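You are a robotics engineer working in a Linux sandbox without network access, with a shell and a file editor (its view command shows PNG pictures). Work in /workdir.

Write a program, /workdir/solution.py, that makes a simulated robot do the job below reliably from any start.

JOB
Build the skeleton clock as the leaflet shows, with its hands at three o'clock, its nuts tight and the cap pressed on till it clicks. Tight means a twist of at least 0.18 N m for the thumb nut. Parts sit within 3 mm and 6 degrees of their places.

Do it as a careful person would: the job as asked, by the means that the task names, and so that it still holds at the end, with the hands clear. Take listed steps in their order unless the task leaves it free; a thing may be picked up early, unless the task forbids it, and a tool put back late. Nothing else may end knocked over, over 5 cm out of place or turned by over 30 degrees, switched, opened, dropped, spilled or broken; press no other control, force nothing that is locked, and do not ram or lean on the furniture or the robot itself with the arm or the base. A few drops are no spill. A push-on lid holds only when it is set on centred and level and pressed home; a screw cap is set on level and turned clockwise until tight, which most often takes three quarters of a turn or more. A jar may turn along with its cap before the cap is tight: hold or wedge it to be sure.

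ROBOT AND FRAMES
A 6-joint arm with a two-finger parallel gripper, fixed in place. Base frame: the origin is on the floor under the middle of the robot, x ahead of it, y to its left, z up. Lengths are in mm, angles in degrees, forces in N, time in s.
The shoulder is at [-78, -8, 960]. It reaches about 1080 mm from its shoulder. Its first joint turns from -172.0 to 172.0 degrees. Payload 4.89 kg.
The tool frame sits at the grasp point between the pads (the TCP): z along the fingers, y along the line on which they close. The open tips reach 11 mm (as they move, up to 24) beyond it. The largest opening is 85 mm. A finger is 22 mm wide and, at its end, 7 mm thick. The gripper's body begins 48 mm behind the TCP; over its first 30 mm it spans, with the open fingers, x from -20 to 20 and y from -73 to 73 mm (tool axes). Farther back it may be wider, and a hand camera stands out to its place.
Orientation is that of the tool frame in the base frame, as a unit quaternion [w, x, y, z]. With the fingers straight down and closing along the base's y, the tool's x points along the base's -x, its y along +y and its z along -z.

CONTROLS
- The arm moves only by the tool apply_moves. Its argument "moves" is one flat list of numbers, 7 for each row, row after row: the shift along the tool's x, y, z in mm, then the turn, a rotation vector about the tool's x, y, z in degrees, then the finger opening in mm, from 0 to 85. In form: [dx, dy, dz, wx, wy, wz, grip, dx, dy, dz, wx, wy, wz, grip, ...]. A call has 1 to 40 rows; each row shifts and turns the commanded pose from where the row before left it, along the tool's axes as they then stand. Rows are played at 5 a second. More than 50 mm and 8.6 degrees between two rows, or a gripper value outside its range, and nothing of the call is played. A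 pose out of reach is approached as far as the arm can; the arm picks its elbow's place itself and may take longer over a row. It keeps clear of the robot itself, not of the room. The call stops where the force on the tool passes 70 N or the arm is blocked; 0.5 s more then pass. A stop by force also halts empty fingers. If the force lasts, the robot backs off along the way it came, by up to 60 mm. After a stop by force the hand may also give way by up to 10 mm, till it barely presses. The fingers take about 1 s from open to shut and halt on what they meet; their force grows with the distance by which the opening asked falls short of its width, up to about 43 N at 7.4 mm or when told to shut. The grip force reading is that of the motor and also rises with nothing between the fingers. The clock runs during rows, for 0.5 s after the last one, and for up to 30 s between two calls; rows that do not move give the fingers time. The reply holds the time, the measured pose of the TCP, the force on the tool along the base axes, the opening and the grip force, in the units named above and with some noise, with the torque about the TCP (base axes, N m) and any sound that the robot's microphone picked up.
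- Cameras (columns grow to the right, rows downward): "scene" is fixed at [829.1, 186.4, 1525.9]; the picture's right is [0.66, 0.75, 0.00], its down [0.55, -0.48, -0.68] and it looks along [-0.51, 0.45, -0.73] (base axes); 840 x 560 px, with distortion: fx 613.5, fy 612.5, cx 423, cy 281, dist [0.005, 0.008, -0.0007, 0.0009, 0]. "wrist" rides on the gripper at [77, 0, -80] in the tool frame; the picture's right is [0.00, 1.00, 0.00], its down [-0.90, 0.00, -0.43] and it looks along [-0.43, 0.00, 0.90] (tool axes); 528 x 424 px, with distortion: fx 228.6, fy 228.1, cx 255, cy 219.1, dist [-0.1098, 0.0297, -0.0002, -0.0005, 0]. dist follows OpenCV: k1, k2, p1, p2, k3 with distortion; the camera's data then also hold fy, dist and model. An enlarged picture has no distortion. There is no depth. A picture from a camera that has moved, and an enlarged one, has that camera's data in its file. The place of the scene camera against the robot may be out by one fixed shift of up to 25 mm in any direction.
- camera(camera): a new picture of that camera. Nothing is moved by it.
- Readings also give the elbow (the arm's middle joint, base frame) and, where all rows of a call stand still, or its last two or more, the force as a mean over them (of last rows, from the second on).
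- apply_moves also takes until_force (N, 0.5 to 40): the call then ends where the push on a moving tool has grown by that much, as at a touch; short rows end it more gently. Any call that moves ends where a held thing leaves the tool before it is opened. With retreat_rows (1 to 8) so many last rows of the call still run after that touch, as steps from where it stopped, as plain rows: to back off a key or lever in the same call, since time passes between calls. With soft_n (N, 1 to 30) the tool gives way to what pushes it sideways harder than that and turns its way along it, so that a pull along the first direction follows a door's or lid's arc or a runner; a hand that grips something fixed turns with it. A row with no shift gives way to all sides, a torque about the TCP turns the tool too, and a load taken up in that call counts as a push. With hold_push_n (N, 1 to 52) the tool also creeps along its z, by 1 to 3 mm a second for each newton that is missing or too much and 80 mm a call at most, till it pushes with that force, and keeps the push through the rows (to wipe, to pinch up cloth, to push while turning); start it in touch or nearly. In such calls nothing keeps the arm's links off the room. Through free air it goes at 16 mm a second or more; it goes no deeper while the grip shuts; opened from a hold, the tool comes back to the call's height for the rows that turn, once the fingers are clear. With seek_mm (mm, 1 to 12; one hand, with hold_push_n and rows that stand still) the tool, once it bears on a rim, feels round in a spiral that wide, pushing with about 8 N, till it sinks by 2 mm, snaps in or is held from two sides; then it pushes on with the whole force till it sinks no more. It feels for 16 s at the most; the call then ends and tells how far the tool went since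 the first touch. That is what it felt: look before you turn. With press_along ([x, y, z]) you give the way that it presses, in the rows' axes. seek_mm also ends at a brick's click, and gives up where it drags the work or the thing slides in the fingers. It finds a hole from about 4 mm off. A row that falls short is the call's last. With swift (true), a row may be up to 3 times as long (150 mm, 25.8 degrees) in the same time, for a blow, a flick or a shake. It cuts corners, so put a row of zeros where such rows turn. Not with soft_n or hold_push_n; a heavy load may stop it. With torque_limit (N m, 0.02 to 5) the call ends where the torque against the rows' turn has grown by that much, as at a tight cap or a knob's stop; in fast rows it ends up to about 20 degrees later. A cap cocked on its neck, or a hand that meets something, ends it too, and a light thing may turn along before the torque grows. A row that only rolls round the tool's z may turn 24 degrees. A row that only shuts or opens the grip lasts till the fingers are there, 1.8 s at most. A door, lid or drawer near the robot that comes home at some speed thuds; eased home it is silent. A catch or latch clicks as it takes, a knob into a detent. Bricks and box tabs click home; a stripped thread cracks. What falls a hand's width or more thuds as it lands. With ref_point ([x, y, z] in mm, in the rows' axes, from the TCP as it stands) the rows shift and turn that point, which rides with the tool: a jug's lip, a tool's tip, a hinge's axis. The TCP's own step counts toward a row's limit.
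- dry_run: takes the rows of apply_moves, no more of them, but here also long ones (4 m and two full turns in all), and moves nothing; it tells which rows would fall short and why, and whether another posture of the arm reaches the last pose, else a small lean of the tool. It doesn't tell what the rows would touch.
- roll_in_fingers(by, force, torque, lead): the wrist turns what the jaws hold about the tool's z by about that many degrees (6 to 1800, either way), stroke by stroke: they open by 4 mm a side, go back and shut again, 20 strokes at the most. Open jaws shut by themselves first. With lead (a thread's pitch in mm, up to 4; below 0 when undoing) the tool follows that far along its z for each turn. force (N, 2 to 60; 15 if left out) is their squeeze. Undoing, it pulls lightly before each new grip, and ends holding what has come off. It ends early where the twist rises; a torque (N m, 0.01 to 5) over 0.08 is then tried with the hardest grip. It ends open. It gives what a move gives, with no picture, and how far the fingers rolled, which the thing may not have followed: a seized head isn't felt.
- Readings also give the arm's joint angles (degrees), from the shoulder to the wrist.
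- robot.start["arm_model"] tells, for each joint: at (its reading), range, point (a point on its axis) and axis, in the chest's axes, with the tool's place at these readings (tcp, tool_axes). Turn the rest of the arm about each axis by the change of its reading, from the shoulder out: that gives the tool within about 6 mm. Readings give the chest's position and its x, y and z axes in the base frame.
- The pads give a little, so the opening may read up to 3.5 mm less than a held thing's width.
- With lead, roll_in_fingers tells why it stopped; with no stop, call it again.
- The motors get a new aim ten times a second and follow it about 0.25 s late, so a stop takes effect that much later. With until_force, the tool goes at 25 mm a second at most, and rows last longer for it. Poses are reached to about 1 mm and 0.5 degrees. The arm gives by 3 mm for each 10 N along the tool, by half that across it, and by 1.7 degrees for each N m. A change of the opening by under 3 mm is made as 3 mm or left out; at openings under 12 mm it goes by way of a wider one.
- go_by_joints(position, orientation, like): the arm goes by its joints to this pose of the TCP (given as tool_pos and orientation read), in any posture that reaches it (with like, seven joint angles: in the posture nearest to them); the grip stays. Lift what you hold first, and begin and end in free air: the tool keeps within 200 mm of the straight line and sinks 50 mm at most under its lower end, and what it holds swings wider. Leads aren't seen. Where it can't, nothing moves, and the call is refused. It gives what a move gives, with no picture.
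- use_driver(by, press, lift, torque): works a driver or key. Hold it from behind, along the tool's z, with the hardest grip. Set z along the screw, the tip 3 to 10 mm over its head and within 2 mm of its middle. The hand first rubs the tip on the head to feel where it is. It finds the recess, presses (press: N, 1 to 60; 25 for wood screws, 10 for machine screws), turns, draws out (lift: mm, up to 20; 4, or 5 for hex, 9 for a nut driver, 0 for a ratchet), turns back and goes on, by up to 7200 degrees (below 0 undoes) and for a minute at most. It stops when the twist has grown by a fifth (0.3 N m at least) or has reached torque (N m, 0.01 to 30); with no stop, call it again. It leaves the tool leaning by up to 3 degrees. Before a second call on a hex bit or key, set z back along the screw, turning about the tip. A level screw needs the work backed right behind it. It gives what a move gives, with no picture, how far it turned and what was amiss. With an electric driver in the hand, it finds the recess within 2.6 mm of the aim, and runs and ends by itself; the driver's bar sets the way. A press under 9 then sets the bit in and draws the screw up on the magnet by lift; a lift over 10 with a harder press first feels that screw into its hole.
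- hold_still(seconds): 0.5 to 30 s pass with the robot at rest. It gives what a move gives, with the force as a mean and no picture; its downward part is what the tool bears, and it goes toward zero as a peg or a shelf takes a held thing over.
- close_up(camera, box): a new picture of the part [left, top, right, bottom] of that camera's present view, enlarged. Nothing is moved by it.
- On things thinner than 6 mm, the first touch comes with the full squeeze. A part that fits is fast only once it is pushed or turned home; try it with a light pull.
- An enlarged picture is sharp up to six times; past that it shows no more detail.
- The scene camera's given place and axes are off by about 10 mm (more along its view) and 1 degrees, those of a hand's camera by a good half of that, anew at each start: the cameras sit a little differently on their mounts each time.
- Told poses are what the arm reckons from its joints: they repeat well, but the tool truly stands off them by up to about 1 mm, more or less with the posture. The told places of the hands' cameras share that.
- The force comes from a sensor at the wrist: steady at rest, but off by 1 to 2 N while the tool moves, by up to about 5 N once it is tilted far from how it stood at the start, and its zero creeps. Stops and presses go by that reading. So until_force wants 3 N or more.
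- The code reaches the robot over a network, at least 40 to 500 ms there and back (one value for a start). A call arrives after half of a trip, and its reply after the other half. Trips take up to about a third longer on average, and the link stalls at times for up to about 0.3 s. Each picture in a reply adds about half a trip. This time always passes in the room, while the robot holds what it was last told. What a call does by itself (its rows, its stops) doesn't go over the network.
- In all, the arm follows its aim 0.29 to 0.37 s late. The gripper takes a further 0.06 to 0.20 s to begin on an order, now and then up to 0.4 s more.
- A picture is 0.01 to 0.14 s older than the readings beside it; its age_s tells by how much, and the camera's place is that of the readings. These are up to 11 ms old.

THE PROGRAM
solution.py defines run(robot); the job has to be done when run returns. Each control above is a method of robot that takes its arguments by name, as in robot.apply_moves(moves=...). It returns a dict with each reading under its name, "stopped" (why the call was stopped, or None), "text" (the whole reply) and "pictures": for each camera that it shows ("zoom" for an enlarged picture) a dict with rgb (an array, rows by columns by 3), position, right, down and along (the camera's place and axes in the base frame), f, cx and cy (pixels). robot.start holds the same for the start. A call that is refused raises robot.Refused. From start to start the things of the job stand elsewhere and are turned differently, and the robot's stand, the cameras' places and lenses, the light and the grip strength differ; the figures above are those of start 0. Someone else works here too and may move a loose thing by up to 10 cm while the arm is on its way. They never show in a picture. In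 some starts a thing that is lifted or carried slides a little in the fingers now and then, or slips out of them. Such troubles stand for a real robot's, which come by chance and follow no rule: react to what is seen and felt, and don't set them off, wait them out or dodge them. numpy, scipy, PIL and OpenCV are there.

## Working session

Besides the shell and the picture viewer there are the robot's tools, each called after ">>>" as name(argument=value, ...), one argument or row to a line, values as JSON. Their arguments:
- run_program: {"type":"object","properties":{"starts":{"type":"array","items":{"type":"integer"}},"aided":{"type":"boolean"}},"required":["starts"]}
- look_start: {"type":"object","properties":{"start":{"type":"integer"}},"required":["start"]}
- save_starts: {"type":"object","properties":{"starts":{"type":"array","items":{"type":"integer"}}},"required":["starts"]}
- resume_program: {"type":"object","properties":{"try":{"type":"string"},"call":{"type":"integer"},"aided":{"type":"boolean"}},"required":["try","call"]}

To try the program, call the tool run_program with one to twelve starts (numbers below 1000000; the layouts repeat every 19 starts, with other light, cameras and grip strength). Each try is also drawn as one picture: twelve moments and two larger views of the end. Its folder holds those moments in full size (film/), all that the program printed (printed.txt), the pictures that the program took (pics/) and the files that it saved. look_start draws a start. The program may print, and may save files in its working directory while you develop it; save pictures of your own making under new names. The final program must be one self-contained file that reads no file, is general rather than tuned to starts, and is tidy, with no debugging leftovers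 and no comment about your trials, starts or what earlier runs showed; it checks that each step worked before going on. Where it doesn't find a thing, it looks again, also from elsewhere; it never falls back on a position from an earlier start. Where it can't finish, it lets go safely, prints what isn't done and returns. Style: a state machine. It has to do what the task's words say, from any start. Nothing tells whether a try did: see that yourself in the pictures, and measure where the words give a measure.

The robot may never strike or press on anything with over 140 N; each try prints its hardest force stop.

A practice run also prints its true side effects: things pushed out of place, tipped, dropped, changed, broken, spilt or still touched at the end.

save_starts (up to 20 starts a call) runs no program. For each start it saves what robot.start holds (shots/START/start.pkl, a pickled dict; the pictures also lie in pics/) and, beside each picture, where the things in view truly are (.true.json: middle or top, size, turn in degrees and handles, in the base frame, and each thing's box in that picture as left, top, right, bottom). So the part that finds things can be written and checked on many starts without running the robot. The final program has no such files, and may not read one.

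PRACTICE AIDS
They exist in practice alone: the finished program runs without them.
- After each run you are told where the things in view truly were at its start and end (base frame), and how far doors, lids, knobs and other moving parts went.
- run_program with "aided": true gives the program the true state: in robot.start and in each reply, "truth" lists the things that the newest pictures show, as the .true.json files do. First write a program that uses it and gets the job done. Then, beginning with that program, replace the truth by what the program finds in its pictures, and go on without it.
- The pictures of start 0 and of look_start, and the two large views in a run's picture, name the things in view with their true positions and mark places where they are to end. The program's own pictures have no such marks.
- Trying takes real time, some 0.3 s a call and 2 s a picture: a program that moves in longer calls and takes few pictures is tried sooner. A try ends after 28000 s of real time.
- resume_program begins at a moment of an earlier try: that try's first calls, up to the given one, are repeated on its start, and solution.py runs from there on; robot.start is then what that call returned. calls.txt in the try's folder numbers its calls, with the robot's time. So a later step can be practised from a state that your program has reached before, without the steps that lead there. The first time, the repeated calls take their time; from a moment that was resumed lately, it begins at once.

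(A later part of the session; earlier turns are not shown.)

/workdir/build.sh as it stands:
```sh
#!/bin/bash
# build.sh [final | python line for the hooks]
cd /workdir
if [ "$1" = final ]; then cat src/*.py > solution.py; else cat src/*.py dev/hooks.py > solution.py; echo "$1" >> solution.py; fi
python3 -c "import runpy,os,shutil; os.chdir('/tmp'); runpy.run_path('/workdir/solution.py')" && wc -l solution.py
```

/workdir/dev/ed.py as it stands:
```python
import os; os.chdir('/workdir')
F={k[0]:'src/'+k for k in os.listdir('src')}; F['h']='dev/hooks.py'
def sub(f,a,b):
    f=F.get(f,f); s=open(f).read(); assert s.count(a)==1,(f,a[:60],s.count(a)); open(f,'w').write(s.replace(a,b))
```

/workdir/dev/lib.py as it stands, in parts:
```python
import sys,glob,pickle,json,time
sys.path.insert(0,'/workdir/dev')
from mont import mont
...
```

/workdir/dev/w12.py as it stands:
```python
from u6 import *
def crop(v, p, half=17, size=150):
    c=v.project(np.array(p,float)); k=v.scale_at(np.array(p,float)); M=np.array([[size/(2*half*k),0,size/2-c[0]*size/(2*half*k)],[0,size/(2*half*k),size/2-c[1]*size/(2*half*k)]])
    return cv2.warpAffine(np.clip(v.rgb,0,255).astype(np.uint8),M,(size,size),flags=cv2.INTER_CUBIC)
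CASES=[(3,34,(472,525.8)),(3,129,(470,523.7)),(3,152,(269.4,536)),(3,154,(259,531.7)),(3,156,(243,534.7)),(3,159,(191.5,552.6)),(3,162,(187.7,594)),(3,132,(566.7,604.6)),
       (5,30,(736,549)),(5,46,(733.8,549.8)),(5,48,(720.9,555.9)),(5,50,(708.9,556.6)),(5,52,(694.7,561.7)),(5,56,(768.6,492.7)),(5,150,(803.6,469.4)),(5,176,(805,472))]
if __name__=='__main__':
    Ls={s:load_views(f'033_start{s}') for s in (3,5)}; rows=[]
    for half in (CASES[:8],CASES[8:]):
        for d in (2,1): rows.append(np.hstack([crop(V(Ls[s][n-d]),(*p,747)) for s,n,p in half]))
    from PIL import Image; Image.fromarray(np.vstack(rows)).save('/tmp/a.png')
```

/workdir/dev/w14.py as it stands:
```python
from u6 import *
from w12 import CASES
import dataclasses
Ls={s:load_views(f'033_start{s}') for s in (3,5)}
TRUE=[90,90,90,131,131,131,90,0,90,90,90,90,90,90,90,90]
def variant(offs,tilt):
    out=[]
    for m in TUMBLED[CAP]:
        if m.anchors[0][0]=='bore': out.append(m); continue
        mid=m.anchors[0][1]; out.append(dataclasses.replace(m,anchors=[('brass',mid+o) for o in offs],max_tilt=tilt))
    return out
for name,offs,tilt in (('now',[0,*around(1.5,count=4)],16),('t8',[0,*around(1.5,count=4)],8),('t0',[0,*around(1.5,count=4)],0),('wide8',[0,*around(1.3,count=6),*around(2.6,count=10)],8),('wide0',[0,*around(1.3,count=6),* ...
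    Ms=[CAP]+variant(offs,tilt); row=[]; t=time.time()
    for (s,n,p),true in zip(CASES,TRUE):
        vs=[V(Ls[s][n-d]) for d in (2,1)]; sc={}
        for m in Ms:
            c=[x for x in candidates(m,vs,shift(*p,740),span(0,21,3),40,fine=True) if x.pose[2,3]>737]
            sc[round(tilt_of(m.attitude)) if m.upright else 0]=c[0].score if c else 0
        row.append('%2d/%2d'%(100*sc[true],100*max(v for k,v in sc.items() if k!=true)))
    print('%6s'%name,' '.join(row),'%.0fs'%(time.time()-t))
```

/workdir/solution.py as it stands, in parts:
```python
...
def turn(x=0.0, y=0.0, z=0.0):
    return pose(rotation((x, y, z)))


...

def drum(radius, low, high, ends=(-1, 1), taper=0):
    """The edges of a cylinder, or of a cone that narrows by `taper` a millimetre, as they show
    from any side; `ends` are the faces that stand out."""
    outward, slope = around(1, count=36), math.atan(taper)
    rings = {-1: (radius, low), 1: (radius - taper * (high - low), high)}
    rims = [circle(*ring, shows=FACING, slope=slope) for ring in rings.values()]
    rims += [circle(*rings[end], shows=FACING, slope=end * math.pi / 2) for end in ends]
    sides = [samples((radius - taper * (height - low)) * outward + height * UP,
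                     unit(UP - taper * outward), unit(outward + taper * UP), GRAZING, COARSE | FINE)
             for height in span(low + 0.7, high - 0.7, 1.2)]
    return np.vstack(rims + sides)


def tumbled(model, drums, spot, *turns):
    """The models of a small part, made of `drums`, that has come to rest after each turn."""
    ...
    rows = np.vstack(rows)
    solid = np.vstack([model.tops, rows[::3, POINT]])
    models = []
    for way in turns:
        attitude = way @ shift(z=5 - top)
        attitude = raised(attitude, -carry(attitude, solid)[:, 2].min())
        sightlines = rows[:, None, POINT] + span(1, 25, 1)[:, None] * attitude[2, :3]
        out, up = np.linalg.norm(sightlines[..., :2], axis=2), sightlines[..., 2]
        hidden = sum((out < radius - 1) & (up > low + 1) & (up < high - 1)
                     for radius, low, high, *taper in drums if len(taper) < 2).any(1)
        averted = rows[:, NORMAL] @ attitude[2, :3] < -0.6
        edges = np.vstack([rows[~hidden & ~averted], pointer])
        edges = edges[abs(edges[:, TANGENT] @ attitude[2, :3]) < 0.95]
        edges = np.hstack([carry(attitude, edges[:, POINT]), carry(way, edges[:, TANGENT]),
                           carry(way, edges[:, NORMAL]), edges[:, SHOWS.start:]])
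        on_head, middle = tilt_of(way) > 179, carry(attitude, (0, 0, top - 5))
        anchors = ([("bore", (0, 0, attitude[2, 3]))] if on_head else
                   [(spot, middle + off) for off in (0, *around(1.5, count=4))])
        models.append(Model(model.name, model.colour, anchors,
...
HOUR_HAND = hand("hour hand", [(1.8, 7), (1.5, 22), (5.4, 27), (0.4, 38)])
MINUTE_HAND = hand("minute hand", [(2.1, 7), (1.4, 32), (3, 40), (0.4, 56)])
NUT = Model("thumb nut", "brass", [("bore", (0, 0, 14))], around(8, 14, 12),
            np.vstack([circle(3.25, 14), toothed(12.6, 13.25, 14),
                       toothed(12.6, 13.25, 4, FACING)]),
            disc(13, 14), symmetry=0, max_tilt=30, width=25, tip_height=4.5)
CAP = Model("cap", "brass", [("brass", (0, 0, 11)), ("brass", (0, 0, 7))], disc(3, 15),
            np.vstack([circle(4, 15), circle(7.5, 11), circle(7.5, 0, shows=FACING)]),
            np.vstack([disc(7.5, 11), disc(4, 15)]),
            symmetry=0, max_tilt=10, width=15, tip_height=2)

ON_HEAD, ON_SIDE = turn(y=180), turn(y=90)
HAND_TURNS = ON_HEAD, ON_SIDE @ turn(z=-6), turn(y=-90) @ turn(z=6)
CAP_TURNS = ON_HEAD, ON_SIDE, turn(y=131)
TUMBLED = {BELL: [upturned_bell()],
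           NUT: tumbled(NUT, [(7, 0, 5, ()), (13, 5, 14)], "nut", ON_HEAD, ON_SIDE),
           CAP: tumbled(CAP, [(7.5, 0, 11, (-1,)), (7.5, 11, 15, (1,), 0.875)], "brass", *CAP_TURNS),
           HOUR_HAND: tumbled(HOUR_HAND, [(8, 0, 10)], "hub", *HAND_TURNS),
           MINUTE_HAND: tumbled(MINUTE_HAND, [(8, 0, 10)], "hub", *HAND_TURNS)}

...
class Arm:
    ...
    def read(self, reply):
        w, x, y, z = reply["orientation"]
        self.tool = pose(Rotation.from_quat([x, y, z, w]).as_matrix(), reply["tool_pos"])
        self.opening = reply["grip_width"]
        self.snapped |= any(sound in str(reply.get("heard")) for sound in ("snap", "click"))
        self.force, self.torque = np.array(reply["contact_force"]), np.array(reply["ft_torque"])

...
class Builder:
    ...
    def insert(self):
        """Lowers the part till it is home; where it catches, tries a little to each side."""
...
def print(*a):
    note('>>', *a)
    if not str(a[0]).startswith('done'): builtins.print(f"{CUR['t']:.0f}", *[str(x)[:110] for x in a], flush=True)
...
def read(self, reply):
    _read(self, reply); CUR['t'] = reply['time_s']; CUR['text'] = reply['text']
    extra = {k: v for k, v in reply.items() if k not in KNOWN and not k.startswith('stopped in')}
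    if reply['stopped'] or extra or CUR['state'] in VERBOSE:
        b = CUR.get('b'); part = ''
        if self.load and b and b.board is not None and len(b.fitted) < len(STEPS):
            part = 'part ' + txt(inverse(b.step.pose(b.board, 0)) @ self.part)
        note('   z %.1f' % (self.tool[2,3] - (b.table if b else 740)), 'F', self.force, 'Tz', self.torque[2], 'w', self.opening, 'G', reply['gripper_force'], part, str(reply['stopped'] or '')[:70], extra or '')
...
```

```bash
cd /workdir && for x in "65 1150 1185" "69 995 1031" "71 1320 1358"; do set -- $x; awk -v a=$2 -v b=$3 '$1>a && $1<b' runs/036_start$1/notes.txt | grep "in hand\|choose_g    \|insert      z\|on pin" | cut -c1-170 | sed 's/  */ /g'; echo; done
```

```text
 1164.5 align in hand pic 117 d [-0.21 0.09 -0. ] rot [-0.04 -0.08 0.17] score 0.66
 1173.2 insert z 108.5 F [-0.1 0.5 6.7] Tz -0.01 w 14.8 G 35.4 part [ 0.31 -0.29 80.7 ] tilt 0.1 yaw 0.2 
 1184.6 verify on pin [ 0.63 0.19 80.18] tilt 0.0 yaw 11.2 0.49
 1184.6 choose_g minute hand [744.57 415.76 821.89] tilt 0.0 yaw -37.5 0.49 lean 0 posture [702. 59.] spot None

 1013.2 align in hand pic 102 d [0.09 0.16 0. ] rot [-0.01 0. -0.21] score 0.50
 1021.7 insert z 98.7 F [-1.5 -0.5 5.5] Tz 0.07 w 15.6 G 26.3 part [-0.17 -0.54 71.1 ] tilt 0.1 yaw -90.1 
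 1030.3 verify on pin [-0.14 0.59 70.39] tilt 0.2 yaw -101.9 0.48
 1030.3 choose_g hour hand [772.7 402.33 811.1 ] tilt 0.2 yaw -145.4 0.48 lean 0 posture [717. -15.] spot None

 1339.7 align in hand pic 175 d [ 0.14 0.11 -0. ] rot [0.08 0.07 0.33] score 0.58
 1348.8 insert z 98.3 F [-1.8 0.9 6. ] Tz 0.02 w 14.8 G 27.2 part [-0.29 0.23 71.4 ] tilt 0.2 yaw -89.8 
 1357.9 verify on pin [ 0.19 -0.21 70.73] tilt 0.2 yaw -77.6 0.48
 1357.9 choose_g hour hand [814.51 248.77 810.82] tilt 0.2 yaw 51.3 0.48 lean 0 posture [693. 41.] spot None
```

```bash
cd /workdir && cat > /tmp/e1.py <<'EOF'
import sys; sys.path.insert(0,'/workdir/dev')
from ed import *
sub('b', '''           CAP: tumbled(CAP, [(7.5, 0, 11, (-1,)), (7.5, 11, 15, (1,), 0.875)], "brass", *CAP_TURNS),
''', '''           CAP: tumbled(CAP, CAP_DRUMS, "brass", ON_HEAD, ON_SIDE, ON_CONE),
''')
sub('b', '''ON_HEAD, ON_SIDE = turn(y=180), turn(y=90)
''', '''ON_HEAD, ON_SIDE, ON_CONE = turn(y=180), turn(y=90), turn(y=131)
''')
sub('b', '''CAP_TURNS = ON_HEAD, ON_SIDE, turn(y=131)
''', '''CAP_DRUMS = [(7.5, 0, 11, (-1,)), (7.5, 11, 15, (1,), 0.875)]
''')
sub('b', '''                     for radius, low, high, *taper in drums if len(taper) < 2).any(1)
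''', '''                     for radius, low, high, *_ in drums[:2 - (model is CAP)]).any(1)
''')
sub('b', '''        hidden = sum((out < radius - 1) & (up > low + 1) & (up < high - 1)
                     for radius, low, high, *_ in drums[:2 - (model is CAP)]).any(1)
''', '''        hidden = sum((out < radius - taper * (up - low) - 1) & (up > low + 1) & (up < high - 1)
                     for radius, low, high, taper, _ in drums).any(1)
''')
sub('b', 'def drum(radius, low, high, ends=(-1, 1), taper=0):', 'def drum(radius, low, high, taper, ends):')
sub('b', 'CAP_DRUMS = [(7.5, 0, 11, (-1,)), (7.5, 11, 15, (1,), 0.875)]', '''NUT_DRUMS = [(7, 0, 5, 0, ()), (13, 5, 14, 0, (-1, 1))]
CAP_DRUMS = [(7.5, 0, 11, 0, (-1,)), (7.5, 11, 15, 0.875, (1,))]
HUB_DRUMS = [(8, 0, 10, 0, (-1, 1))]''')
sub('b', 'tumbled(NUT, [(7, 0, 5, ()), (13, 5, 14)], "nut"', 'tumbled(NUT, NUT_DRUMS, "nut"')
sub('b', 'tumbled(HOUR_HAND, [(8, 0, 10)], "hub"', 'tumbled(HOUR_HAND, HUB_DRUMS, "hub"')
sub('b', 'tumbled(MINUTE_HAND, [(8, 0, 10)], "hub"', 'tumbled(MINUTE_HAND, HUB_DRUMS, "hub"')
EOF
python3 /tmp/e1.py; awk 'length>100 {print FILENAME": "FNR}' src/*.py; ./build.sh; (cd dev; sed -i "s/^for name,offs,tilt in .*/for name,offs,tilt in (('t8',[0,*around(1.5,count=4)],8),):/" w14.py; python3 w14.py); ./build.sh final
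python3 - <<'EOF'
import ast,re,builtins,symtable
src=open('/workdir/solution.py').read(); tree=ast.parse(src)
names=set()
for n in ast.walk(tree):
    if isinstance(n,(ast.FunctionDef,ast.ClassDef)): names.add(n.name)
    elif isinstance(n,ast.Name) and isinstance(n.ctx,ast.Store): names.add(n.id)
    elif isinstance(n,ast.Attribute) and isinstance(n.ctx,ast.Store): names.add(n.attr)
    elif isinstance(n,ast.alias): names.add(n.asname or n.name)
print('once:',sorted(n for n in names if len(re.findall(r'\b'+n+r'\b',src))<2))
top={s.get_name() for s in symtable.symtable(src,'s','exec').get_symbols() if s.is_assigned() or s.is_imported() or s.is_namespace()}
def walk(t):
    for s in t.get_symbols():
        if s.is_global() and s.get_name() not in top and not hasattr(builtins,s.get_name()): print('undefined',s.get_name(),t.get_name())
    for c in t.get_children(): walk(c)
walk(symtable.symtable(src,'s','exec'))
for f in ast.walk(tree):
    if isinstance(f,ast.FunctionDef):
        st={n.id for n in ast.walk(f) if isinstance(n,ast.Name) and isinstance(n.ctx,ast.Store)}|{a.arg for a in f.args.args}
        ld={n.id for n in ast.walk(f) if isinstance(n,ast.Name) and isinstance(n.ctx,ast.Load)}
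        if st-ld-{'_','self'}: print('unused',f.name,st-ld-{'_','self'})
EOF
grep -n -i "truth\|open(\|pickle\|trial\|start [0-9]" solution.py
```

```text
2270 solution.py
    t8 58/44 47/44 53/30 69/42 75/47 74/48 63/42 69/49 32/50 62/49 61/47 61/47 58/45 57/47 56/48 60/45 6s
2102 solution.py
once: ['align', 'choose_grasp', 'drag', 'find_board', 'give_up', 'inspect', 'locate', 'press', 'recover', 'release', 'run_down', 'search_clock', 'start_thread', 'survey', 'tighten', 'verify']
undefined self top
undefined self top
```

```bash
cd /workdir && cp solution.py /tmp/sol_before.py && ./build.sh final && cmp solution.py /tmp/sol_before.py; wc -l solution.py; python3 -c "import ast;ast.parse(open('solution.py').read())"; ls runs | tail -5
```

```text
2102 solution.py
2102 solution.py
036_start68
036_start69
036_start70
036_start71
036_start72
```

>>> run_program(
  starts=[73,74,75,76,77,78],
)

```text
start 73: the program ran to its end; ended at 1035 s after 482 calls; force stops 0; side effects: none; picture: runs/037_start73/film.png
truly, at the start (base frame, mm): clock backboard middle [667.0, 269.0, 790.0], turned -48.0 degrees; copper gear middle [663.0, 554.0, 748.0], turned 109.0 degrees; steel gear middle [371.0, 397.0, 751.0], turned 177.0 degrees; brass gear middle [523.0, 567.0, 769.0], turned 116.0 degrees; steel bridge middle [856.0, 124.0, 755.0], turned -71.0 degrees; clock dial middle [975.0, 208.0, 759.0], turned -131.0 degrees; hour hand middle [516.0, 382.0, 745.0], turned 33.0 degrees; minute hand middle [478.0, 324.0, 745.0], turned -124.0 degrees; clock bell middle [392.0, 540.0, 750.0], turned 45.0 degrees; thumb nut middle [740.0, 47.0, 747.0], turned -155.0 degrees; thumb nut middle [709.0, 97.0, 747.0], turned -70.0 degrees; thumb nut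 middle [844.0, -7.0, 747.0], turned 166.0 degrees; brass cap middle [514.0, 449.0, 747.0], turned -51.0 degrees; peg board middle [564.0, 540.0, 752.0], turned -45.0 degrees
truly, at the end (base frame, mm): clock backboard middle [667.0, 269.0, 790.0], turned -49.0 degrees; copper gear middle [605.0, 232.0, 767.0], turned 144.0 degrees; steel gear middle [638.0, 219.0, 770.0], turned -145.0 degrees; brass gear middle [649.0, 253.0, 774.0], turned 61.0 degrees; steel bridge middle [648.0, 253.0, 794.0], turned -49.0 degrees; clock dial middle [649.0, 253.0, 804.0], turned -48.0 degrees; hour hand middle [659.0, 241.0, 816.0], turned -141.0 degrees; minute hand middle [667.0, 268.0, 826.0], turned -49.0 degrees; clock bell middle [730.0, 325.0, 781.0], turned 7.0 degrees; thumb nut middle [704.0, 191.0, 807.0], turned -97.0 degrees; thumb nut middle [730.0, 324.0, 799.0], turned -24.0 degrees; thumb nut middle [594.0, 315.0, 807.0], turned -125.0 degrees; brass cap middle [649.0, 253.0, 839.0], turned -63.0 degrees; dial rest middle [932.0, 151.0, 746.0], turned -71.0 degrees; peg board middle [564.0, 540.0, 752.0], turned -45.0 degrees; leaflet middle [859.0, 593.0, 873.0], turned -43.0 degrees
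done: copper gear
done: steel gear
done: brass gear
done: bridge
done: dial
done: left thumb nut
done: right thumb nut
done: bell
done: bell's thumb nut
done: hour hand at three
done: minute hand at twelve
done: cap

start 74: the program ran to its end; ended at 1147 s after 523 calls; force stops 0; side effects: none; picture: runs/037_start74/film.png
truly, at the start (base frame, mm): clock backboard middle [246.0, 845.0, 790.0], turned -165.0 degrees; copper gear middle [-167.0, 909.0, 748.0], turned 32.0 degrees; steel gear middle [-25.0, 865.0, 765.0], turned -90.0 degrees; brass gear middle [77.0, 630.0, 755.0], turned 119.0 degrees; steel bridge middle [510.0, 741.0, 755.0], turned 4.0 degrees; clock dial middle [510.0, 908.0, 759.0], turned 4.0 degrees; hour hand middle [149.0, 649.0, 745.0], turned -90.0 degrees; minute hand middle [9.0, 755.0, 745.0], turned 73.0 degrees; clock bell middle [-88.0, 737.0, 750.0], turned -146.0 degrees; thumb nut middle [390.0, 598.0, 747.0], turned -175.0 degrees; thumb nut middle [466.0, 593.0, 747.0], turned -88.0 degrees; thumb nut middle [584.0, 580.0, 747.0], turned -111.0 degrees; brass cap middle [4.0, 679.0, 747.0], turned 124.0 degrees; peg board middle [-33.0, 830.0, 752.0], turned 0.0 degrees
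truly, at the end (base frame, mm): clock backboard middle [246.0, 845.0, 790.0], turned -165.0 degrees; copper gear middle [242.0, 916.0, 767.0], turned 2.0 degrees; steel gear middle [215.0, 893.0, 770.0], turned -177.0 degrees; brass gear middle [240.0, 868.0, 774.0], turned 134.0 degrees; steel bridge middle [240.0, 867.0, 794.0], turned 15.0 degrees; clock dial middle [240.0, 868.0, 804.0], turned -165.0 degrees; hour hand middle [226.0, 864.0, 816.0], turned 105.0 degrees; minute hand middle [247.0, 845.0, 826.0], turned -166.0 degrees; clock bell middle [268.0, 764.0, 781.0], turned -168.0 degrees; thumb nut middle [321.0, 889.0, 807.0], turned -113.0 degrees; thumb nut middle [160.0, 847.0, 807.0], turned -29.0 degrees; thumb nut middle [267.0, 763.0, 799.0], turned -44.0 degrees; brass cap middle [240.0, 868.0, 839.0], turned 115.0 degrees; leaflet middle [241.0, 1110.0, 873.0], turned 1.0 degrees; peg board middle [-33.0, 830.0, 752.0], turned 0.0 degrees; dial rest middle [505.0, 821.0, 746.0], turned 4.0 degrees
done: copper gear
done: steel gear
done: brass gear
done: bridge
done: dial
done: left thumb nut
done: right thumb nut
done: bell
done: bell's thumb nut
done: hour hand at three
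done: minute hand at twelve
done: cap

start 75: the program ran to its end; ended at 1030 s after 508 calls; force stops 0; side effects: none; picture: runs/037_start75/film.png
truly, at the start (base frame, mm): clock backboard middle [818.0, 242.0, 790.0], turned -39.0 degrees; copper gear middle [764.0, 416.0, 762.0], turned 104.0 degrees; steel gear middle [571.0, 429.0, 751.0], turned 177.0 degrees; brass gear middle [588.0, 664.0, 755.0], turned -171.0 degrees; steel bridge middle [972.0, 30.0, 755.0], turned -37.0 degrees; clock dial middle [1121.0, 60.0, 755.0], turned -22.0 degrees; hour hand middle [619.0, 204.0, 745.0], turned 74.0 degrees; minute hand middle [671.0, 396.0, 745.0], turned -154.0 degrees; clock bell middle [429.0, 464.0, 750.0], turned 128.0 degrees; thumb nut middle [810.0, 9.0, 747.0], turned -169.0 degrees; thumb nut middle [872.0, 36.0, 747.0], turned -18.0 degrees; thumb nut middle [939.0, -88.0, 747.0], turned 162.0 degrees; brass cap middle [508.0, 524.0, 747.0], turned 16.0 degrees
truly, at the end (base frame, mm): clock backboard middle [818.0, 243.0, 790.0], turned -39.0 degrees; copper gear middle [763.0, 197.0, 767.0], turned 69.0 degrees; steel gear middle [797.0, 188.0, 770.0], turned -148.0 degrees; brass gear middle [802.0, 224.0, 774.0], turned 176.0 degrees; steel bridge middle [802.0, 224.0, 794.0], turned -39.0 degrees; clock dial middle [803.0, 224.0, 804.0], turned -39.0 degrees; hour hand middle [814.0, 215.0, 816.0], turned -129.0 degrees; minute hand middle [817.0, 242.0, 826.0], turned -39.0 degrees; clock bell middle [870.0, 307.0, 781.0], turned 101.0 degrees; thumb nut middle [870.0, 308.0, 799.0], turned -110.0 degrees; thumb nut middle [738.0, 276.0, 807.0], turned 35.0 degrees; thumb nut middle [867.0, 172.0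, 807.0], turned -141.0 degrees; brass cap middle [803.0, 224.0, 839.0], turned -35.0 degrees; leaflet middle [993.0, 464.0, 873.0], turned -48.0 degrees; dial rest middle [1021.0, 94.0, 746.0], turned -37.0 degrees; peg board middle [675.0, 497.0, 752.0], turned -46.0 degrees
done: copper gear
done: steel gear
done: brass gear
done: bridge
done: dial
done: left thumb nut
done: right thumb nut
done: bell
done: bell's thumb nut
done: hour hand at three
done: minute hand at twelve
done: cap

start 76: the program ran to its end; ended at 1188 s after 566 calls; force stops 0; side effects: none; picture: runs/037_start76/film.png
truly, at the start (base frame, mm): clock backboard middle [372.0, 747.0, 790.0], turned -5.0 degrees; copper gear middle [179.0, 698.0, 748.0], turned 32.0 degrees; steel gear middle [150.0, 780.0, 765.0], turned -133.0 degrees; brass gear middle [168.0, 870.0, 755.0], turned -65.0 degrees; steel bridge middle [618.0, 791.0, 755.0], turned -24.0 degrees; clock dial middle [594.0, 505.0, 752.0], turned 168.0 degrees; hour hand middle [275.0, 554.0, 745.0], turned 110.0 degrees; minute hand middle [173.0, 570.0, 745.0], turned 179.0 degrees; clock bell middle [45.0, 670.0, 750.0], turned -22.0 degrees; thumb nut middle [496.0, 573.0, 747.0], turned -10.0 degrees; thumb nut middle [620.0, 530.0, 748.0], turned -24.0 degrees; thumb nut middle [613.0, 645.0, 747.0], turned -91.0 degrees; brass cap middle [118.0, 708.0, 747.0], turned 170.0 degrees
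truly, at the end (base frame, mm): clock backboard middle [372.0, 747.0, 790.0], turned -5.0 degrees; copper gear middle [352.0, 679.0, 767.0], turned -17.0 degrees; steel gear middle [385.0, 690.0, 770.0], turned -99.0 degrees; brass gear middle [370.0, 723.0, 774.0], turned -77.0 degrees; steel bridge middle [370.0, 723.0, 794.0], turned -5.0 degrees; clock dial middle [370.0, 722.0, 804.0], turned -5.0 degrees; hour hand middle [385.0, 722.0, 816.0], turned -95.0 degrees; minute hand middle [372.0, 747.0, 826.0], turned -5.0 degrees; clock bell middle [379.0, 831.0, 781.0], turned -50.0 degrees; thumb nut middle [452.0, 716.0, 807.0], turned 36.0 degrees; thumb nut middle [379.0, 830.0, 799.0], turned 49.0 degrees; thumb nut middle [287.0, 730.0, 807.0], turned -24.0 degrees; brass cap middle [370.0, 723.0, 839.0], turned 166.0 degrees; leaflet middle [303.0, 1039.0, 873.0], turned 5.0 degrees; peg board middle [117.0, 780.0, 752.0], turned 0.0 degrees; dial rest middle [651.0, 864.0, 746.0], turned -24.0 degrees
done: copper gear
done: steel gear
done: brass gear
done: bridge
done: dial
done: left thumb nut
done: right thumb nut
done: bell
SEARCH_CLOCK: the thumb nut is not seen
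done: bell's thumb nut
done: hour hand at three
done: minute hand at twelve
done: cap

start 77: the program ran to its end; ended at 1236 s after 499 calls; force stops 0; side effects: none; picture: runs/037_start77/film.png
truly, at the start (base frame, mm): clock backboard middle [740.0, 366.0, 790.0], turned -37.0 degrees; copper gear middle [571.0, 472.0, 748.0], turned 47.0 degrees; steel gear middle [670.0, 532.0, 765.0], turned -128.0 degrees; brass gear middle [638.0, 640.0, 756.0], turned 79.0 degrees; steel bridge middle [877.0, 153.0, 755.0], turned -41.0 degrees; clock dial middle [993.0, 245.0, 757.0], turned -123.0 degrees; hour hand middle [538.0, 394.0, 745.0], turned -95.0 degrees; minute hand middle [503.0, 327.0, 745.0], turned -32.0 degrees; clock bell middle [374.0, 559.0, 750.0], turned -67.0 degrees; thumb nut middle [657.0, 169.0, 747.0], turned 65.0 degrees; thumb nut middle [769.0, 164.0, 747.0], turned 117.0 degrees; thumb nut middle [848.0, 104.0, 747.0], turned 146.0 degrees; brass cap middle [470.0, 539.0, 747.0], turned 78.0 degrees
truly, at the end (base frame, mm): clock backboard middle [740.0, 366.0, 790.0], turned -37.0 degrees; copper gear middle [686.0, 318.0, 767.0], turned -1.0 degrees; steel gear middle [721.0, 311.0, 770.0], turned -73.0 degrees; brass gear middle [725.0, 347.0, 774.0], turned 94.0 degrees; steel bridge middle [725.0, 346.0, 794.0], turned -37.0 degrees; clock dial middle [725.0, 346.0, 804.0], turned -37.0 degrees; hour hand middle [737.0, 338.0, 816.0], turned -126.0 degrees; minute hand middle [740.0, 365.0, 826.0], turned -38.0 degrees; clock bell middle [790.0, 432.0, 781.0], turned -92.0 degrees; thumb nut middle [792.0, 296.0, 807.0], turned 112.0 degrees; thumb nut middle [659.0, 397.0, 807.0], turned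 175.0 degrees; thumb nut middle [791.0, 433.0, 799.0], turned -151.0 degrees; brass cap middle [725.0, 347.0, 839.0], turned 112.0 degrees; dial rest middle [930.0, 213.0, 746.0], turned -41.0 degrees; leaflet middle [907.0, 625.0, 873.0], turned -50.0 degrees; peg board middle [585.0, 622.0, 752.0], turned -53.0 degrees
done: copper gear
done: steel gear
done: brass gear
done: bridge
done: dial
done: left thumb nut
done: right thumb nut
done: bell
done: bell's thumb nut
done: hour hand at three
done: minute hand at twelve
done: cap

start 78: the program ran to its end; ended at 1009 s after 483 calls; force stops 0; side effects: none; picture: runs/037_start78/film.png
truly, at the start (base frame, mm): clock backboard middle [782.0, 322.0, 790.0], turned -40.0 degrees; copper gear middle [499.0, 281.0, 750.0], turned 124.0 degrees; steel gear middle [332.0, 535.0, 751.0], turned 76.0 degrees; brass gear middle [438.0, 636.0, 755.0], turned 63.0 degrees; steel bridge middle [852.0, 66.0, 755.0], turned -34.0 degrees; clock dial middle [928.0, 188.0, 757.0], turned 41.0 degrees; hour hand middle [519.0, 281.0, 745.0], turned 86.0 degrees; minute hand middle [448.0, 482.0, 745.0], turned 155.0 degrees; clock bell middle [396.0, 370.0, 750.0], turned 171.0 degrees; thumb nut middle [682.0, 145.0, 747.0], turned 89.0 degrees; thumb nut middle [764.0, 20.0, 747.0], turned 24.0 degrees; thumb nut middle [944.0, -41.0, 747.0], turned 153.0 degrees; brass cap middle [537.0, 424.0, 747.0], turned -148.0 degrees; peg board middle [554.0, 557.0, 752.0], turned -38.0 degrees
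truly, at the end (base frame, mm): clock backboard middle [782.0, 322.0, 790.0], turned -40.0 degrees; copper gear middle [727.0, 277.0, 767.0], turned -173.0 degrees; steel gear middle [760.0, 268.0, 770.0], turned 104.0 degrees; brass gear middle [767.0, 303.0, 774.0], turned 9.0 degrees; steel bridge middle [767.0, 303.0, 794.0], turned -40.0 degrees; clock dial middle [766.0, 303.0, 804.0], turned -40.0 degrees; hour hand middle [778.0, 294.0, 816.0], turned -129.0 degrees; minute hand middle [782.0, 322.0, 826.0], turned -40.0 degrees; clock bell middle [836.0, 386.0, 781.0], turned 155.0 degrees; thumb nut middle [703.0, 356.0, 807.0], turned 140.0 degrees; thumb nut middle [830.0, 250.0, 807.0], turned 75.0 degrees; thumb nut middle [836.0, 386.0, 799.0], turned -141.0 degrees; brass cap middle [767.0, 303.0, 839.0], turned -163.0 degrees; dial rest middle [896.0, 132.0, 746.0], turned -34.0 degrees; leaflet middle [926.0, 566.0, 873.0], turned -48.0 degrees; peg board middle [554.0, 557.0, 752.0], turned -38.0 degrees
done: copper gear
done: steel gear
done: brass gear
done: bridge
done: dial
done: left thumb nut
done: right thumb nut
done: bell
done: bell's thumb nut
done: hour hand at three
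done: minute hand at twelve
done: cap
```

View /workdir/runs/037_start76/film.png

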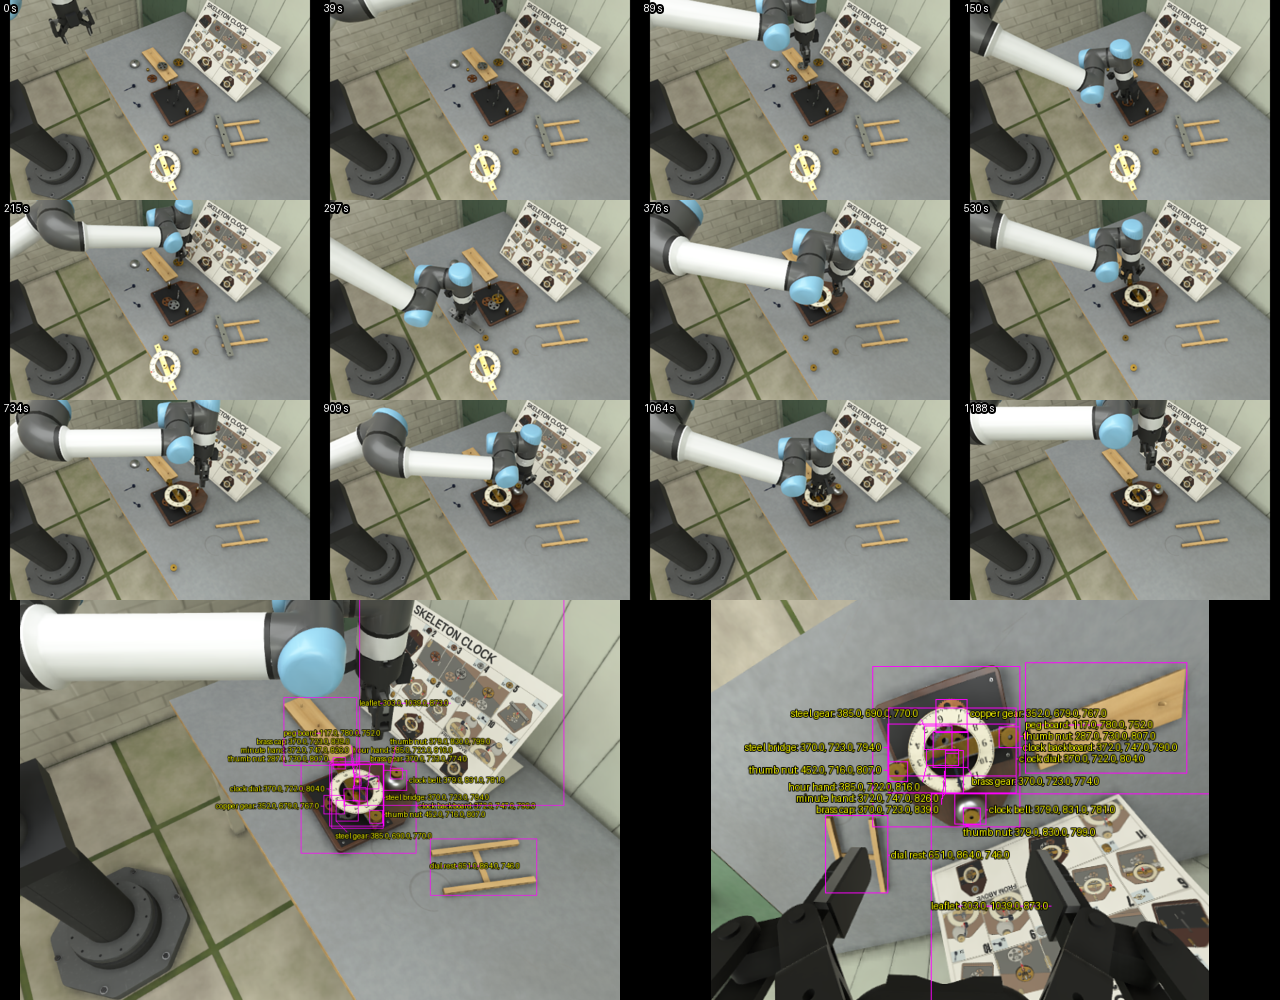

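```bash
cd /workdir && for s in 73 74 75 76 77 78; do echo == $s; grep -v '^done' runs/037_start$s/printed.txt | head; ls runs/037_start$s | tr '\n' ' '; grep -ci -E 'thud|crack' runs/037_start$s/calls.txt; done; head -5 runs/037_start76/calls.txt
```

```text
== 73
calls.txt film film.png pics printed.txt solution.py 0
== 74
calls.txt film film.png pics printed.txt solution.py 0
== 75
calls.txt film film.png pics printed.txt solution.py 0
== 76
SEARCH_CLOCK: the thumb nut is not seen
calls.txt film film.png pics printed.txt solution.py 0
== 77
calls.txt film film.png pics printed.txt solution.py 0
== 78
calls.txt film film.png pics printed.txt solution.py 0
1 4.2 s apply_moves
2 4.4 s close_up
3 7.4 s apply_moves
4 7.6 s close_up
5 10.6 s apply_moves
```

>>> run_program(
  starts=[79,80,81,82,83,84],
)

```text
start 79: the program ran to its end; ended at 1325 s after 620 calls; force stops 0; side effects: none; picture: runs/038_start79/film.png
truly, at the start (base frame, mm): clock backboard middle [353.0, 671.0, 790.0], turned 1.0 degrees; copper gear middle [48.0, 560.0, 748.0], turned -27.0 degrees; steel gear middle [188.0, 870.0, 751.0], turned -175.0 degrees; brass gear middle [-18.0, 698.0, 755.0], turned -63.0 degrees; steel bridge middle [670.0, 658.0, 755.0], turned 13.0 degrees; clock dial middle [665.0, 848.0, 758.0], turned -30.0 degrees; hour hand middle [168.0, 677.0, 745.0], turned 49.0 degrees; minute hand middle [176.0, 518.0, 745.0], turned -72.0 degrees; clock bell middle [73.0, 889.0, 750.0], turned 41.0 degrees; thumb nut middle [496.0, 645.0, 747.0], turned -40.0 degrees; thumb nut middle [652.0, 581.0, 747.0], turned 57.0 degrees; thumb nut middle [565.0, 544.0, 747.0], turned 76.0 degrees; brass cap middle [65.0, 718.0, 747.0], turned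 19.0 degrees
truly, at the end (base frame, mm): clock backboard middle [353.0, 671.0, 790.0], turned 1.0 degrees; copper gear middle [341.0, 601.0, 767.0], turned -82.0 degrees; steel gear middle [372.0, 616.0, 770.0], turned -132.0 degrees; brass gear middle [354.0, 647.0, 774.0], turned -107.0 degrees; steel bridge middle [353.0, 647.0, 794.0], turned 1.0 degrees; clock dial middle [354.0, 647.0, 804.0], turned 1.0 degrees; hour hand middle [369.0, 647.0, 816.0], turned -89.0 degrees; minute hand middle [354.0, 670.0, 826.0], turned 1.0 degrees; clock bell middle [352.0, 755.0, 781.0], turned 17.0 degrees; thumb nut middle [271.0, 645.0, 807.0], turned 90.0 degrees; thumb nut middle [352.0, 755.0, 799.0], turned 84.0 degrees; thumb nut middle [437.0, 648.0, 807.0], turned 121.0 degrees; brass cap middle [354.0, 647.0, 839.0], turned -17.0 degrees; dial rest middle [653.0, 736.0, 746.0], turned 14.0 degrees; peg board middle [67.0, 780.0, 752.0], turned 0.0 degrees
done: copper gear
done: steel gear
done: brass gear
done: bridge
ALIGN: the dial slipped out of the fingers
done: dial
ALIGN: the thumb nut slipped out of the fingers
done: left thumb nut
done: right thumb nut
done: bell
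done: bell's thumb nut
done: hour hand at three
done: minute hand at twelve
done: cap

start 80: the program ran to its end; ended at 1088 s after 507 calls; force stops 0; side effects: none; picture: runs/038_start80/film.png
truly, at the start (base frame, mm): clock backboard middle [865.0, 355.0, 790.0], turned -137.0 degrees; copper gear middle [587.0, 198.0, 748.0], turned -8.0 degrees; steel gear middle [533.0, 540.0, 751.0], turned 174.0 degrees; brass gear middle [644.0, 398.0, 755.0], turned 131.0 degrees; steel bridge middle [867.0, 55.0, 755.0], turned -53.0 degrees; clock dial middle [1033.0, 114.0, 759.0], turned -100.0 degrees; hour hand middle [656.0, 240.0, 745.0], turned -45.0 degrees; minute hand middle [462.0, 364.0, 745.0], turned -120.0 degrees; clock bell middle [660.0, 685.0, 750.0], turned -56.0 degrees; thumb nut middle [797.0, 196.0, 747.0], turned -4.0 degrees; thumb nut middle [771.0, 38.0, 747.0], turned -112.0 degrees; thumb nut middle [972.0, -52.0, 747.0], turned 66.0 degrees; brass cap middle [410.0, 498.0, 747.0], turned 83.0 degrees
truly, at the end (base frame, mm): clock backboard middle [865.0, 355.0, 790.0], turned -138.0 degrees; copper gear middle [828.0, 415.0, 767.0], turned 78.0 degrees; steel gear middle [814.0, 383.0, 770.0], turned 115.0 degrees; brass gear middle [849.0, 373.0, 774.0], turned 126.0 degrees; steel bridge middle [849.0, 373.0, 794.0], turned 43.0 degrees; clock dial middle [849.0, 372.0, 804.0], turned -138.0 degrees; hour hand middle [838.0, 362.0, 816.0], turned 132.0 degrees; minute hand middle [864.0, 354.0, 826.0], turned -138.0 degrees; clock bell middle [922.0, 293.0, 781.0], turned -109.0 degrees; thumb nut middle [787.0, 316.0, 807.0], turned 46.0 degrees; thumb nut middle [910.0, 428.0, 807.0],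 turned -36.0 degrees; thumb nut middle [922.0, 293.0, 799.0], turned 133.0 degrees; brass cap middle [849.0, 372.0, 839.0], turned 17.0 degrees; leaflet middle [1085.0, 486.0, 873.0], turned -44.0 degrees; peg board middle [634.0, 542.0, 752.0], turned -46.0 degrees; dial rest middle [931.0, 103.0, 746.0], turned -53.0 degrees
done: copper gear
done: steel gear
done: brass gear
done: bridge
done: dial
done: left thumb nut
done: right thumb nut
done: bell
done: bell's thumb nut
done: hour hand at three
done: minute hand at twelve
done: cap

start 81: the program ran to its end; ended at 1362 s after 594 calls; force stops 0; side effects: none; picture: runs/038_start81/film.png
truly, at the start (base frame, mm): clock backboard middle [680.0, 324.0, 790.0], turned 137.0 degrees; copper gear middle [445.0, 693.0, 762.0], turned 95.0 degrees; steel gear middle [434.0, 375.0, 751.0], turned 13.0 degrees; brass gear middle [478.0, 267.0, 755.0], turned -172.0 degrees; steel bridge middle [884.0, 67.0, 755.0], turned -17.0 degrees; clock dial middle [1018.0, 171.0, 755.0], turned 153.0 degrees; hour hand middle [463.0, 382.0, 745.0], turned 31.0 degrees; minute hand middle [499.0, 420.0, 745.0], turned 16.0 degrees; clock bell middle [413.0, 553.0, 750.0], turned -2.0 degrees; thumb nut middle [724.0, 114.0, 747.0], turned -148.0 degrees; thumb nut middle [714.0, 41.0, 747.0], turned 100.0 degrees; thumb nut middle [781.0, -38.0, 747.0], turned 149.0 degrees; brass cap middle [352.0, 617.0, 747.0], turned 153.0 degrees
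truly, at the end (base frame, mm): clock backboard middle [680.0, 324.0, 790.0], turned 137.0 degrees; copper gear middle [738.0, 366.0, 767.0], turned 53.0 degrees; steel gear middle [704.0, 376.0, 770.0], turned 52.0 degrees; brass gear middle [697.0, 341.0, 774.0], turned -165.0 degrees; steel bridge middle [697.0, 342.0, 794.0], turned -43.0 degrees; clock dial middle [696.0, 341.0, 804.0], turned 137.0 degrees; hour hand middle [685.0, 352.0, 816.0], turned 47.0 degrees; minute hand middle [680.0, 323.0, 826.0], turned 137.0 degrees; clock bell middle [623.0, 263.0, 781.0], turned -28.0 degrees; thumb nut middle [623.0, 263.0, 799.0], turned -93.0 degrees; thumb nut middle [636.0, 398.0, 807.0], turned 176.0 degrees; thumb nut middle [757.0, 285.0, 807.0], turned -146.0 degrees; brass cap middle [696.0, 341.0, 839.0], turned -36.0 degrees; leaflet middle [959.0, 547.0, 873.0], turned -53.0 degrees; dial rest middle [907.0, 143.0, 746.0], turned -17.0 degrees; peg board middle [523.0, 609.0, 752.0], turned -41.0 degrees
done: copper gear
done: steel gear
done: brass gear
done: bridge
INSERT: the dial catches 13 mm too high
done: dial
done: left thumb nut
done: right thumb nut
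done: bell
done: bell's thumb nut
done: hour hand at three
done: minute hand at twelve
ALIGN: the cap slipped out of the fingers
done: cap

start 82: the program ran to its end; ended at 1083 s after 490 calls; force stops 0; side effects: none; picture: runs/038_start82/film.png
truly, at the start (base frame, mm): clock backboard middle [847.0, 324.0, 790.0], turned -127.0 degrees; copper gear middle [488.0, 323.0, 748.0], turned 177.0 degrees; steel gear middle [556.0, 270.0, 751.0], turned -54.0 degrees; brass gear middle [493.0, 482.0, 755.0], turned 22.0 degrees; steel bridge middle [927.0, 33.0, 755.0], turned -42.0 degrees; clock dial middle [1072.0, 88.0, 757.0], turned -30.0 degrees; hour hand middle [652.0, 293.0, 745.0], turned -7.0 degrees; minute hand middle [439.0, 420.0, 745.0], turned 10.0 degrees; clock bell middle [707.0, 566.0, 750.0], turned 28.0 degrees; thumb nut middle [778.0, 93.0, 747.0], turned 40.0 degrees; thumb nut middle [818.0, -47.0, 747.0], turned -123.0 degrees; thumb nut middle [783.0, 157.0, 747.0], turned 13.0 degrees; brass cap middle [443.0, 530.0, 747.0], turned -95.0 degrees; peg board middle [558.0, 516.0, 752.0], turned -46.0 degrees
truly, at the end (base frame, mm): clock backboard middle [847.0, 323.0, 790.0], turned -127.0 degrees; copper gear middle [799.0, 376.0, 767.0], turned 149.0 degrees; steel gear middle [792.0, 342.0, 770.0], turned -67.0 degrees; brass gear middle [828.0, 338.0, 774.0], turned 4.0 degrees; steel bridge middle [828.0, 338.0, 794.0], turned 53.0 degrees; clock dial middle [828.0, 338.0, 804.0], turned -127.0 degrees; hour hand middle [819.0, 326.0, 816.0], turned 143.0 degrees; minute hand middle [847.0, 324.0, 826.0], turned -127.0 degrees; clock bell middle [915.0, 272.0, 781.0], turned -3.0 degrees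; thumb nut middle [878.0, 404.0, 807.0], turned 100.0 degrees; thumb nut middle [914.0, 273.0, 799.0], turned -72.0 degrees; thumb nut middle [778.0, 272.0, 807.0], turned 63.0 degrees; brass cap middle [828.0, 338.0, 839.0], turned -138.0 degrees; leaflet middle [996.0, 512.0, 873.0], turned -45.0 degrees; dial rest middle [980.0, 93.0, 746.0], turned -41.0 degrees; peg board middle [558.0, 516.0, 752.0], turned -46.0 degrees
done: copper gear
done: steel gear
done: brass gear
done: bridge
done: dial
done: left thumb nut
done: right thumb nut
done: bell
done: bell's thumb nut
done: hour hand at three
done: minute hand at twelve
done: cap

start 83: the program ran to its end; ended at 958 s after 470 calls; force stops 0; side effects: none; picture: runs/038_start83/film.png
truly, at the start (base frame, mm): clock backboard middle [360.0, 737.0, 790.0], turned -7.0 degrees; copper gear middle [145.0, 600.0, 748.0], turned -110.0 degrees; steel gear middle [62.0, 546.0, 751.0], turned -31.0 degrees; brass gear middle [136.0, 797.0, 769.0], turned -82.0 degrees; steel bridge middle [591.0, 608.0, 755.0], turned -17.0 degrees; clock dial middle [599.0, 744.0, 758.0], turned 71.0 degrees; hour hand middle [148.0, 679.0, 745.0], turned -25.0 degrees; minute hand middle [60.0, 681.0, 745.0], turned 162.0 degrees; clock bell middle [-139.0, 732.0, 750.0], turned 124.0 degrees; thumb nut middle [386.0, 561.0, 747.0], turned 170.0 degrees; thumb nut middle [562.0, 518.0, 747.0], turned -66.0 degrees; thumb nut middle [722.0, 627.0, 747.0], turned -176.0 degrees; brass cap middle [34.0, 565.0, 747.0], turned 154.0 degrees
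truly, at the end (base frame, mm): clock backboard middle [360.0, 736.0, 790.0], turned -7.0 degrees; copper gear middle [338.0, 669.0, 767.0], turned -163.0 degrees; steel gear middle [372.0, 679.0, 770.0], turned -43.0 degrees; brass gear middle [357.0, 713.0, 774.0], turned -91.0 degrees; steel bridge middle [357.0, 713.0, 794.0], turned -7.0 degrees; clock dial middle [357.0, 712.0, 804.0], turned -7.0 degrees; hour hand middle [372.0, 710.0, 816.0], turned -98.0 degrees; minute hand middle [360.0, 736.0, 826.0], turned -7.0 degrees; clock bell middle [371.0, 820.0, 781.0], turned 80.0 degrees; thumb nut middle [370.0, 819.0, 799.0], turned -134.0 degrees; thumb nut middle [275.0, 722.0, 807.0], turned -3.0 degrees; thumb nut middle [440.0, 702.0, 807.0], turned -125.0 degrees; brass cap middle [357.0, 712.0, 839.0], turned 122.0 degrees; leaflet middle [426.0, 1043.0, 873.0], turned 3.0 degrees; dial rest middle [615.0, 684.0, 746.0], turned -17.0 degrees; peg board middle [83.0, 810.0, 752.0], turned 10.0 degrees
done: copper gear
done: steel gear
done: brass gear
done: bridge
done: dial
done: left thumb nut
done: right thumb nut
done: bell
done: bell's thumb nut
done: hour hand at three
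done: minute hand at twelve
done: cap

start 84: the program ran to its end; ended at 1243 s after 622 calls; force stops 0; side effects: none; picture: runs/038_start84/film.png
truly, at the start (base frame, mm): clock backboard middle [761.0, 432.0, 790.0], turned -48.0 degrees; copper gear middle [543.0, 550.0, 749.0], turned 85.0 degrees; steel gear middle [552.0, 787.0, 753.0], turned -157.0 degrees; brass gear middle [653.0, 642.0, 755.0], turned -56.0 degrees; steel bridge middle [933.0, 210.0, 755.0], turned -43.0 degrees; clock dial middle [1004.0, 394.0, 752.0], turned -133.0 degrees; hour hand middle [638.0, 529.0, 745.0], turned -36.0 degrees; minute hand middle [566.0, 553.0, 745.0], turned 5.0 degrees; clock bell middle [462.0, 676.0, 750.0], turned 70.0 degrees; thumb nut middle [799.0, 240.0, 747.0], turned -56.0 degrees; thumb nut middle [881.0, 185.0, 747.0], turned -6.0 degrees; thumb nut middle [965.0, 79.0, 747.0], turned -95.0 degrees; brass cap middle [477.0, 600.0, 747.0], turned -162.0 degrees
truly, at the end (base frame, mm): clock backboard middle [762.0, 432.0, 790.0], turned -48.0 degrees; copper gear middle [700.0, 396.0, 767.0], turned 59.0 degrees; steel gear middle [732.0, 382.0, 770.0], turned 180.0 degrees; brass gear middle [744.0, 416.0, 774.0], turned -73.0 degrees; steel bridge middle [743.0, 416.0, 794.0], turned -48.0 degrees; clock dial middle [744.0, 416.0, 804.0], turned -49.0 degrees; hour hand middle [754.0, 406.0, 816.0], turned -137.0 degrees; minute hand middle [761.0, 433.0, 826.0], turned -47.0 degrees; clock bell middle [824.0, 488.0, 781.0], turned 78.0 degrees; thumb nut middle [824.0, 488.0, 799.0], turned -169.0 degrees; thumb nut middle [799.0, 354.0, 807.0], turned 51.0 degrees; thumb nut middle [689.0, 479.0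, 807.0], turned -39.0 degrees; brass cap middle [744.0, 416.0, 839.0], turned 179.0 degrees; dial rest middle [988.0, 268.0, 746.0], turned -43.0 degrees; peg board middle [681.0, 710.0, 752.0], turned -32.0 degrees; leaflet middle [1028.0, 692.0, 873.0], turned -45.0 degrees
done: copper gear
done: steel gear
done: brass gear
done: bridge
ALIGN: the dial has moved in the fingers
done: dial
done: left thumb nut
done: right thumb nut
done: bell
ALIGN: the thumb nut slipped out of the fingers
done: bell's thumb nut
done: hour hand at three
done: minute hand at twelve
done: cap
```

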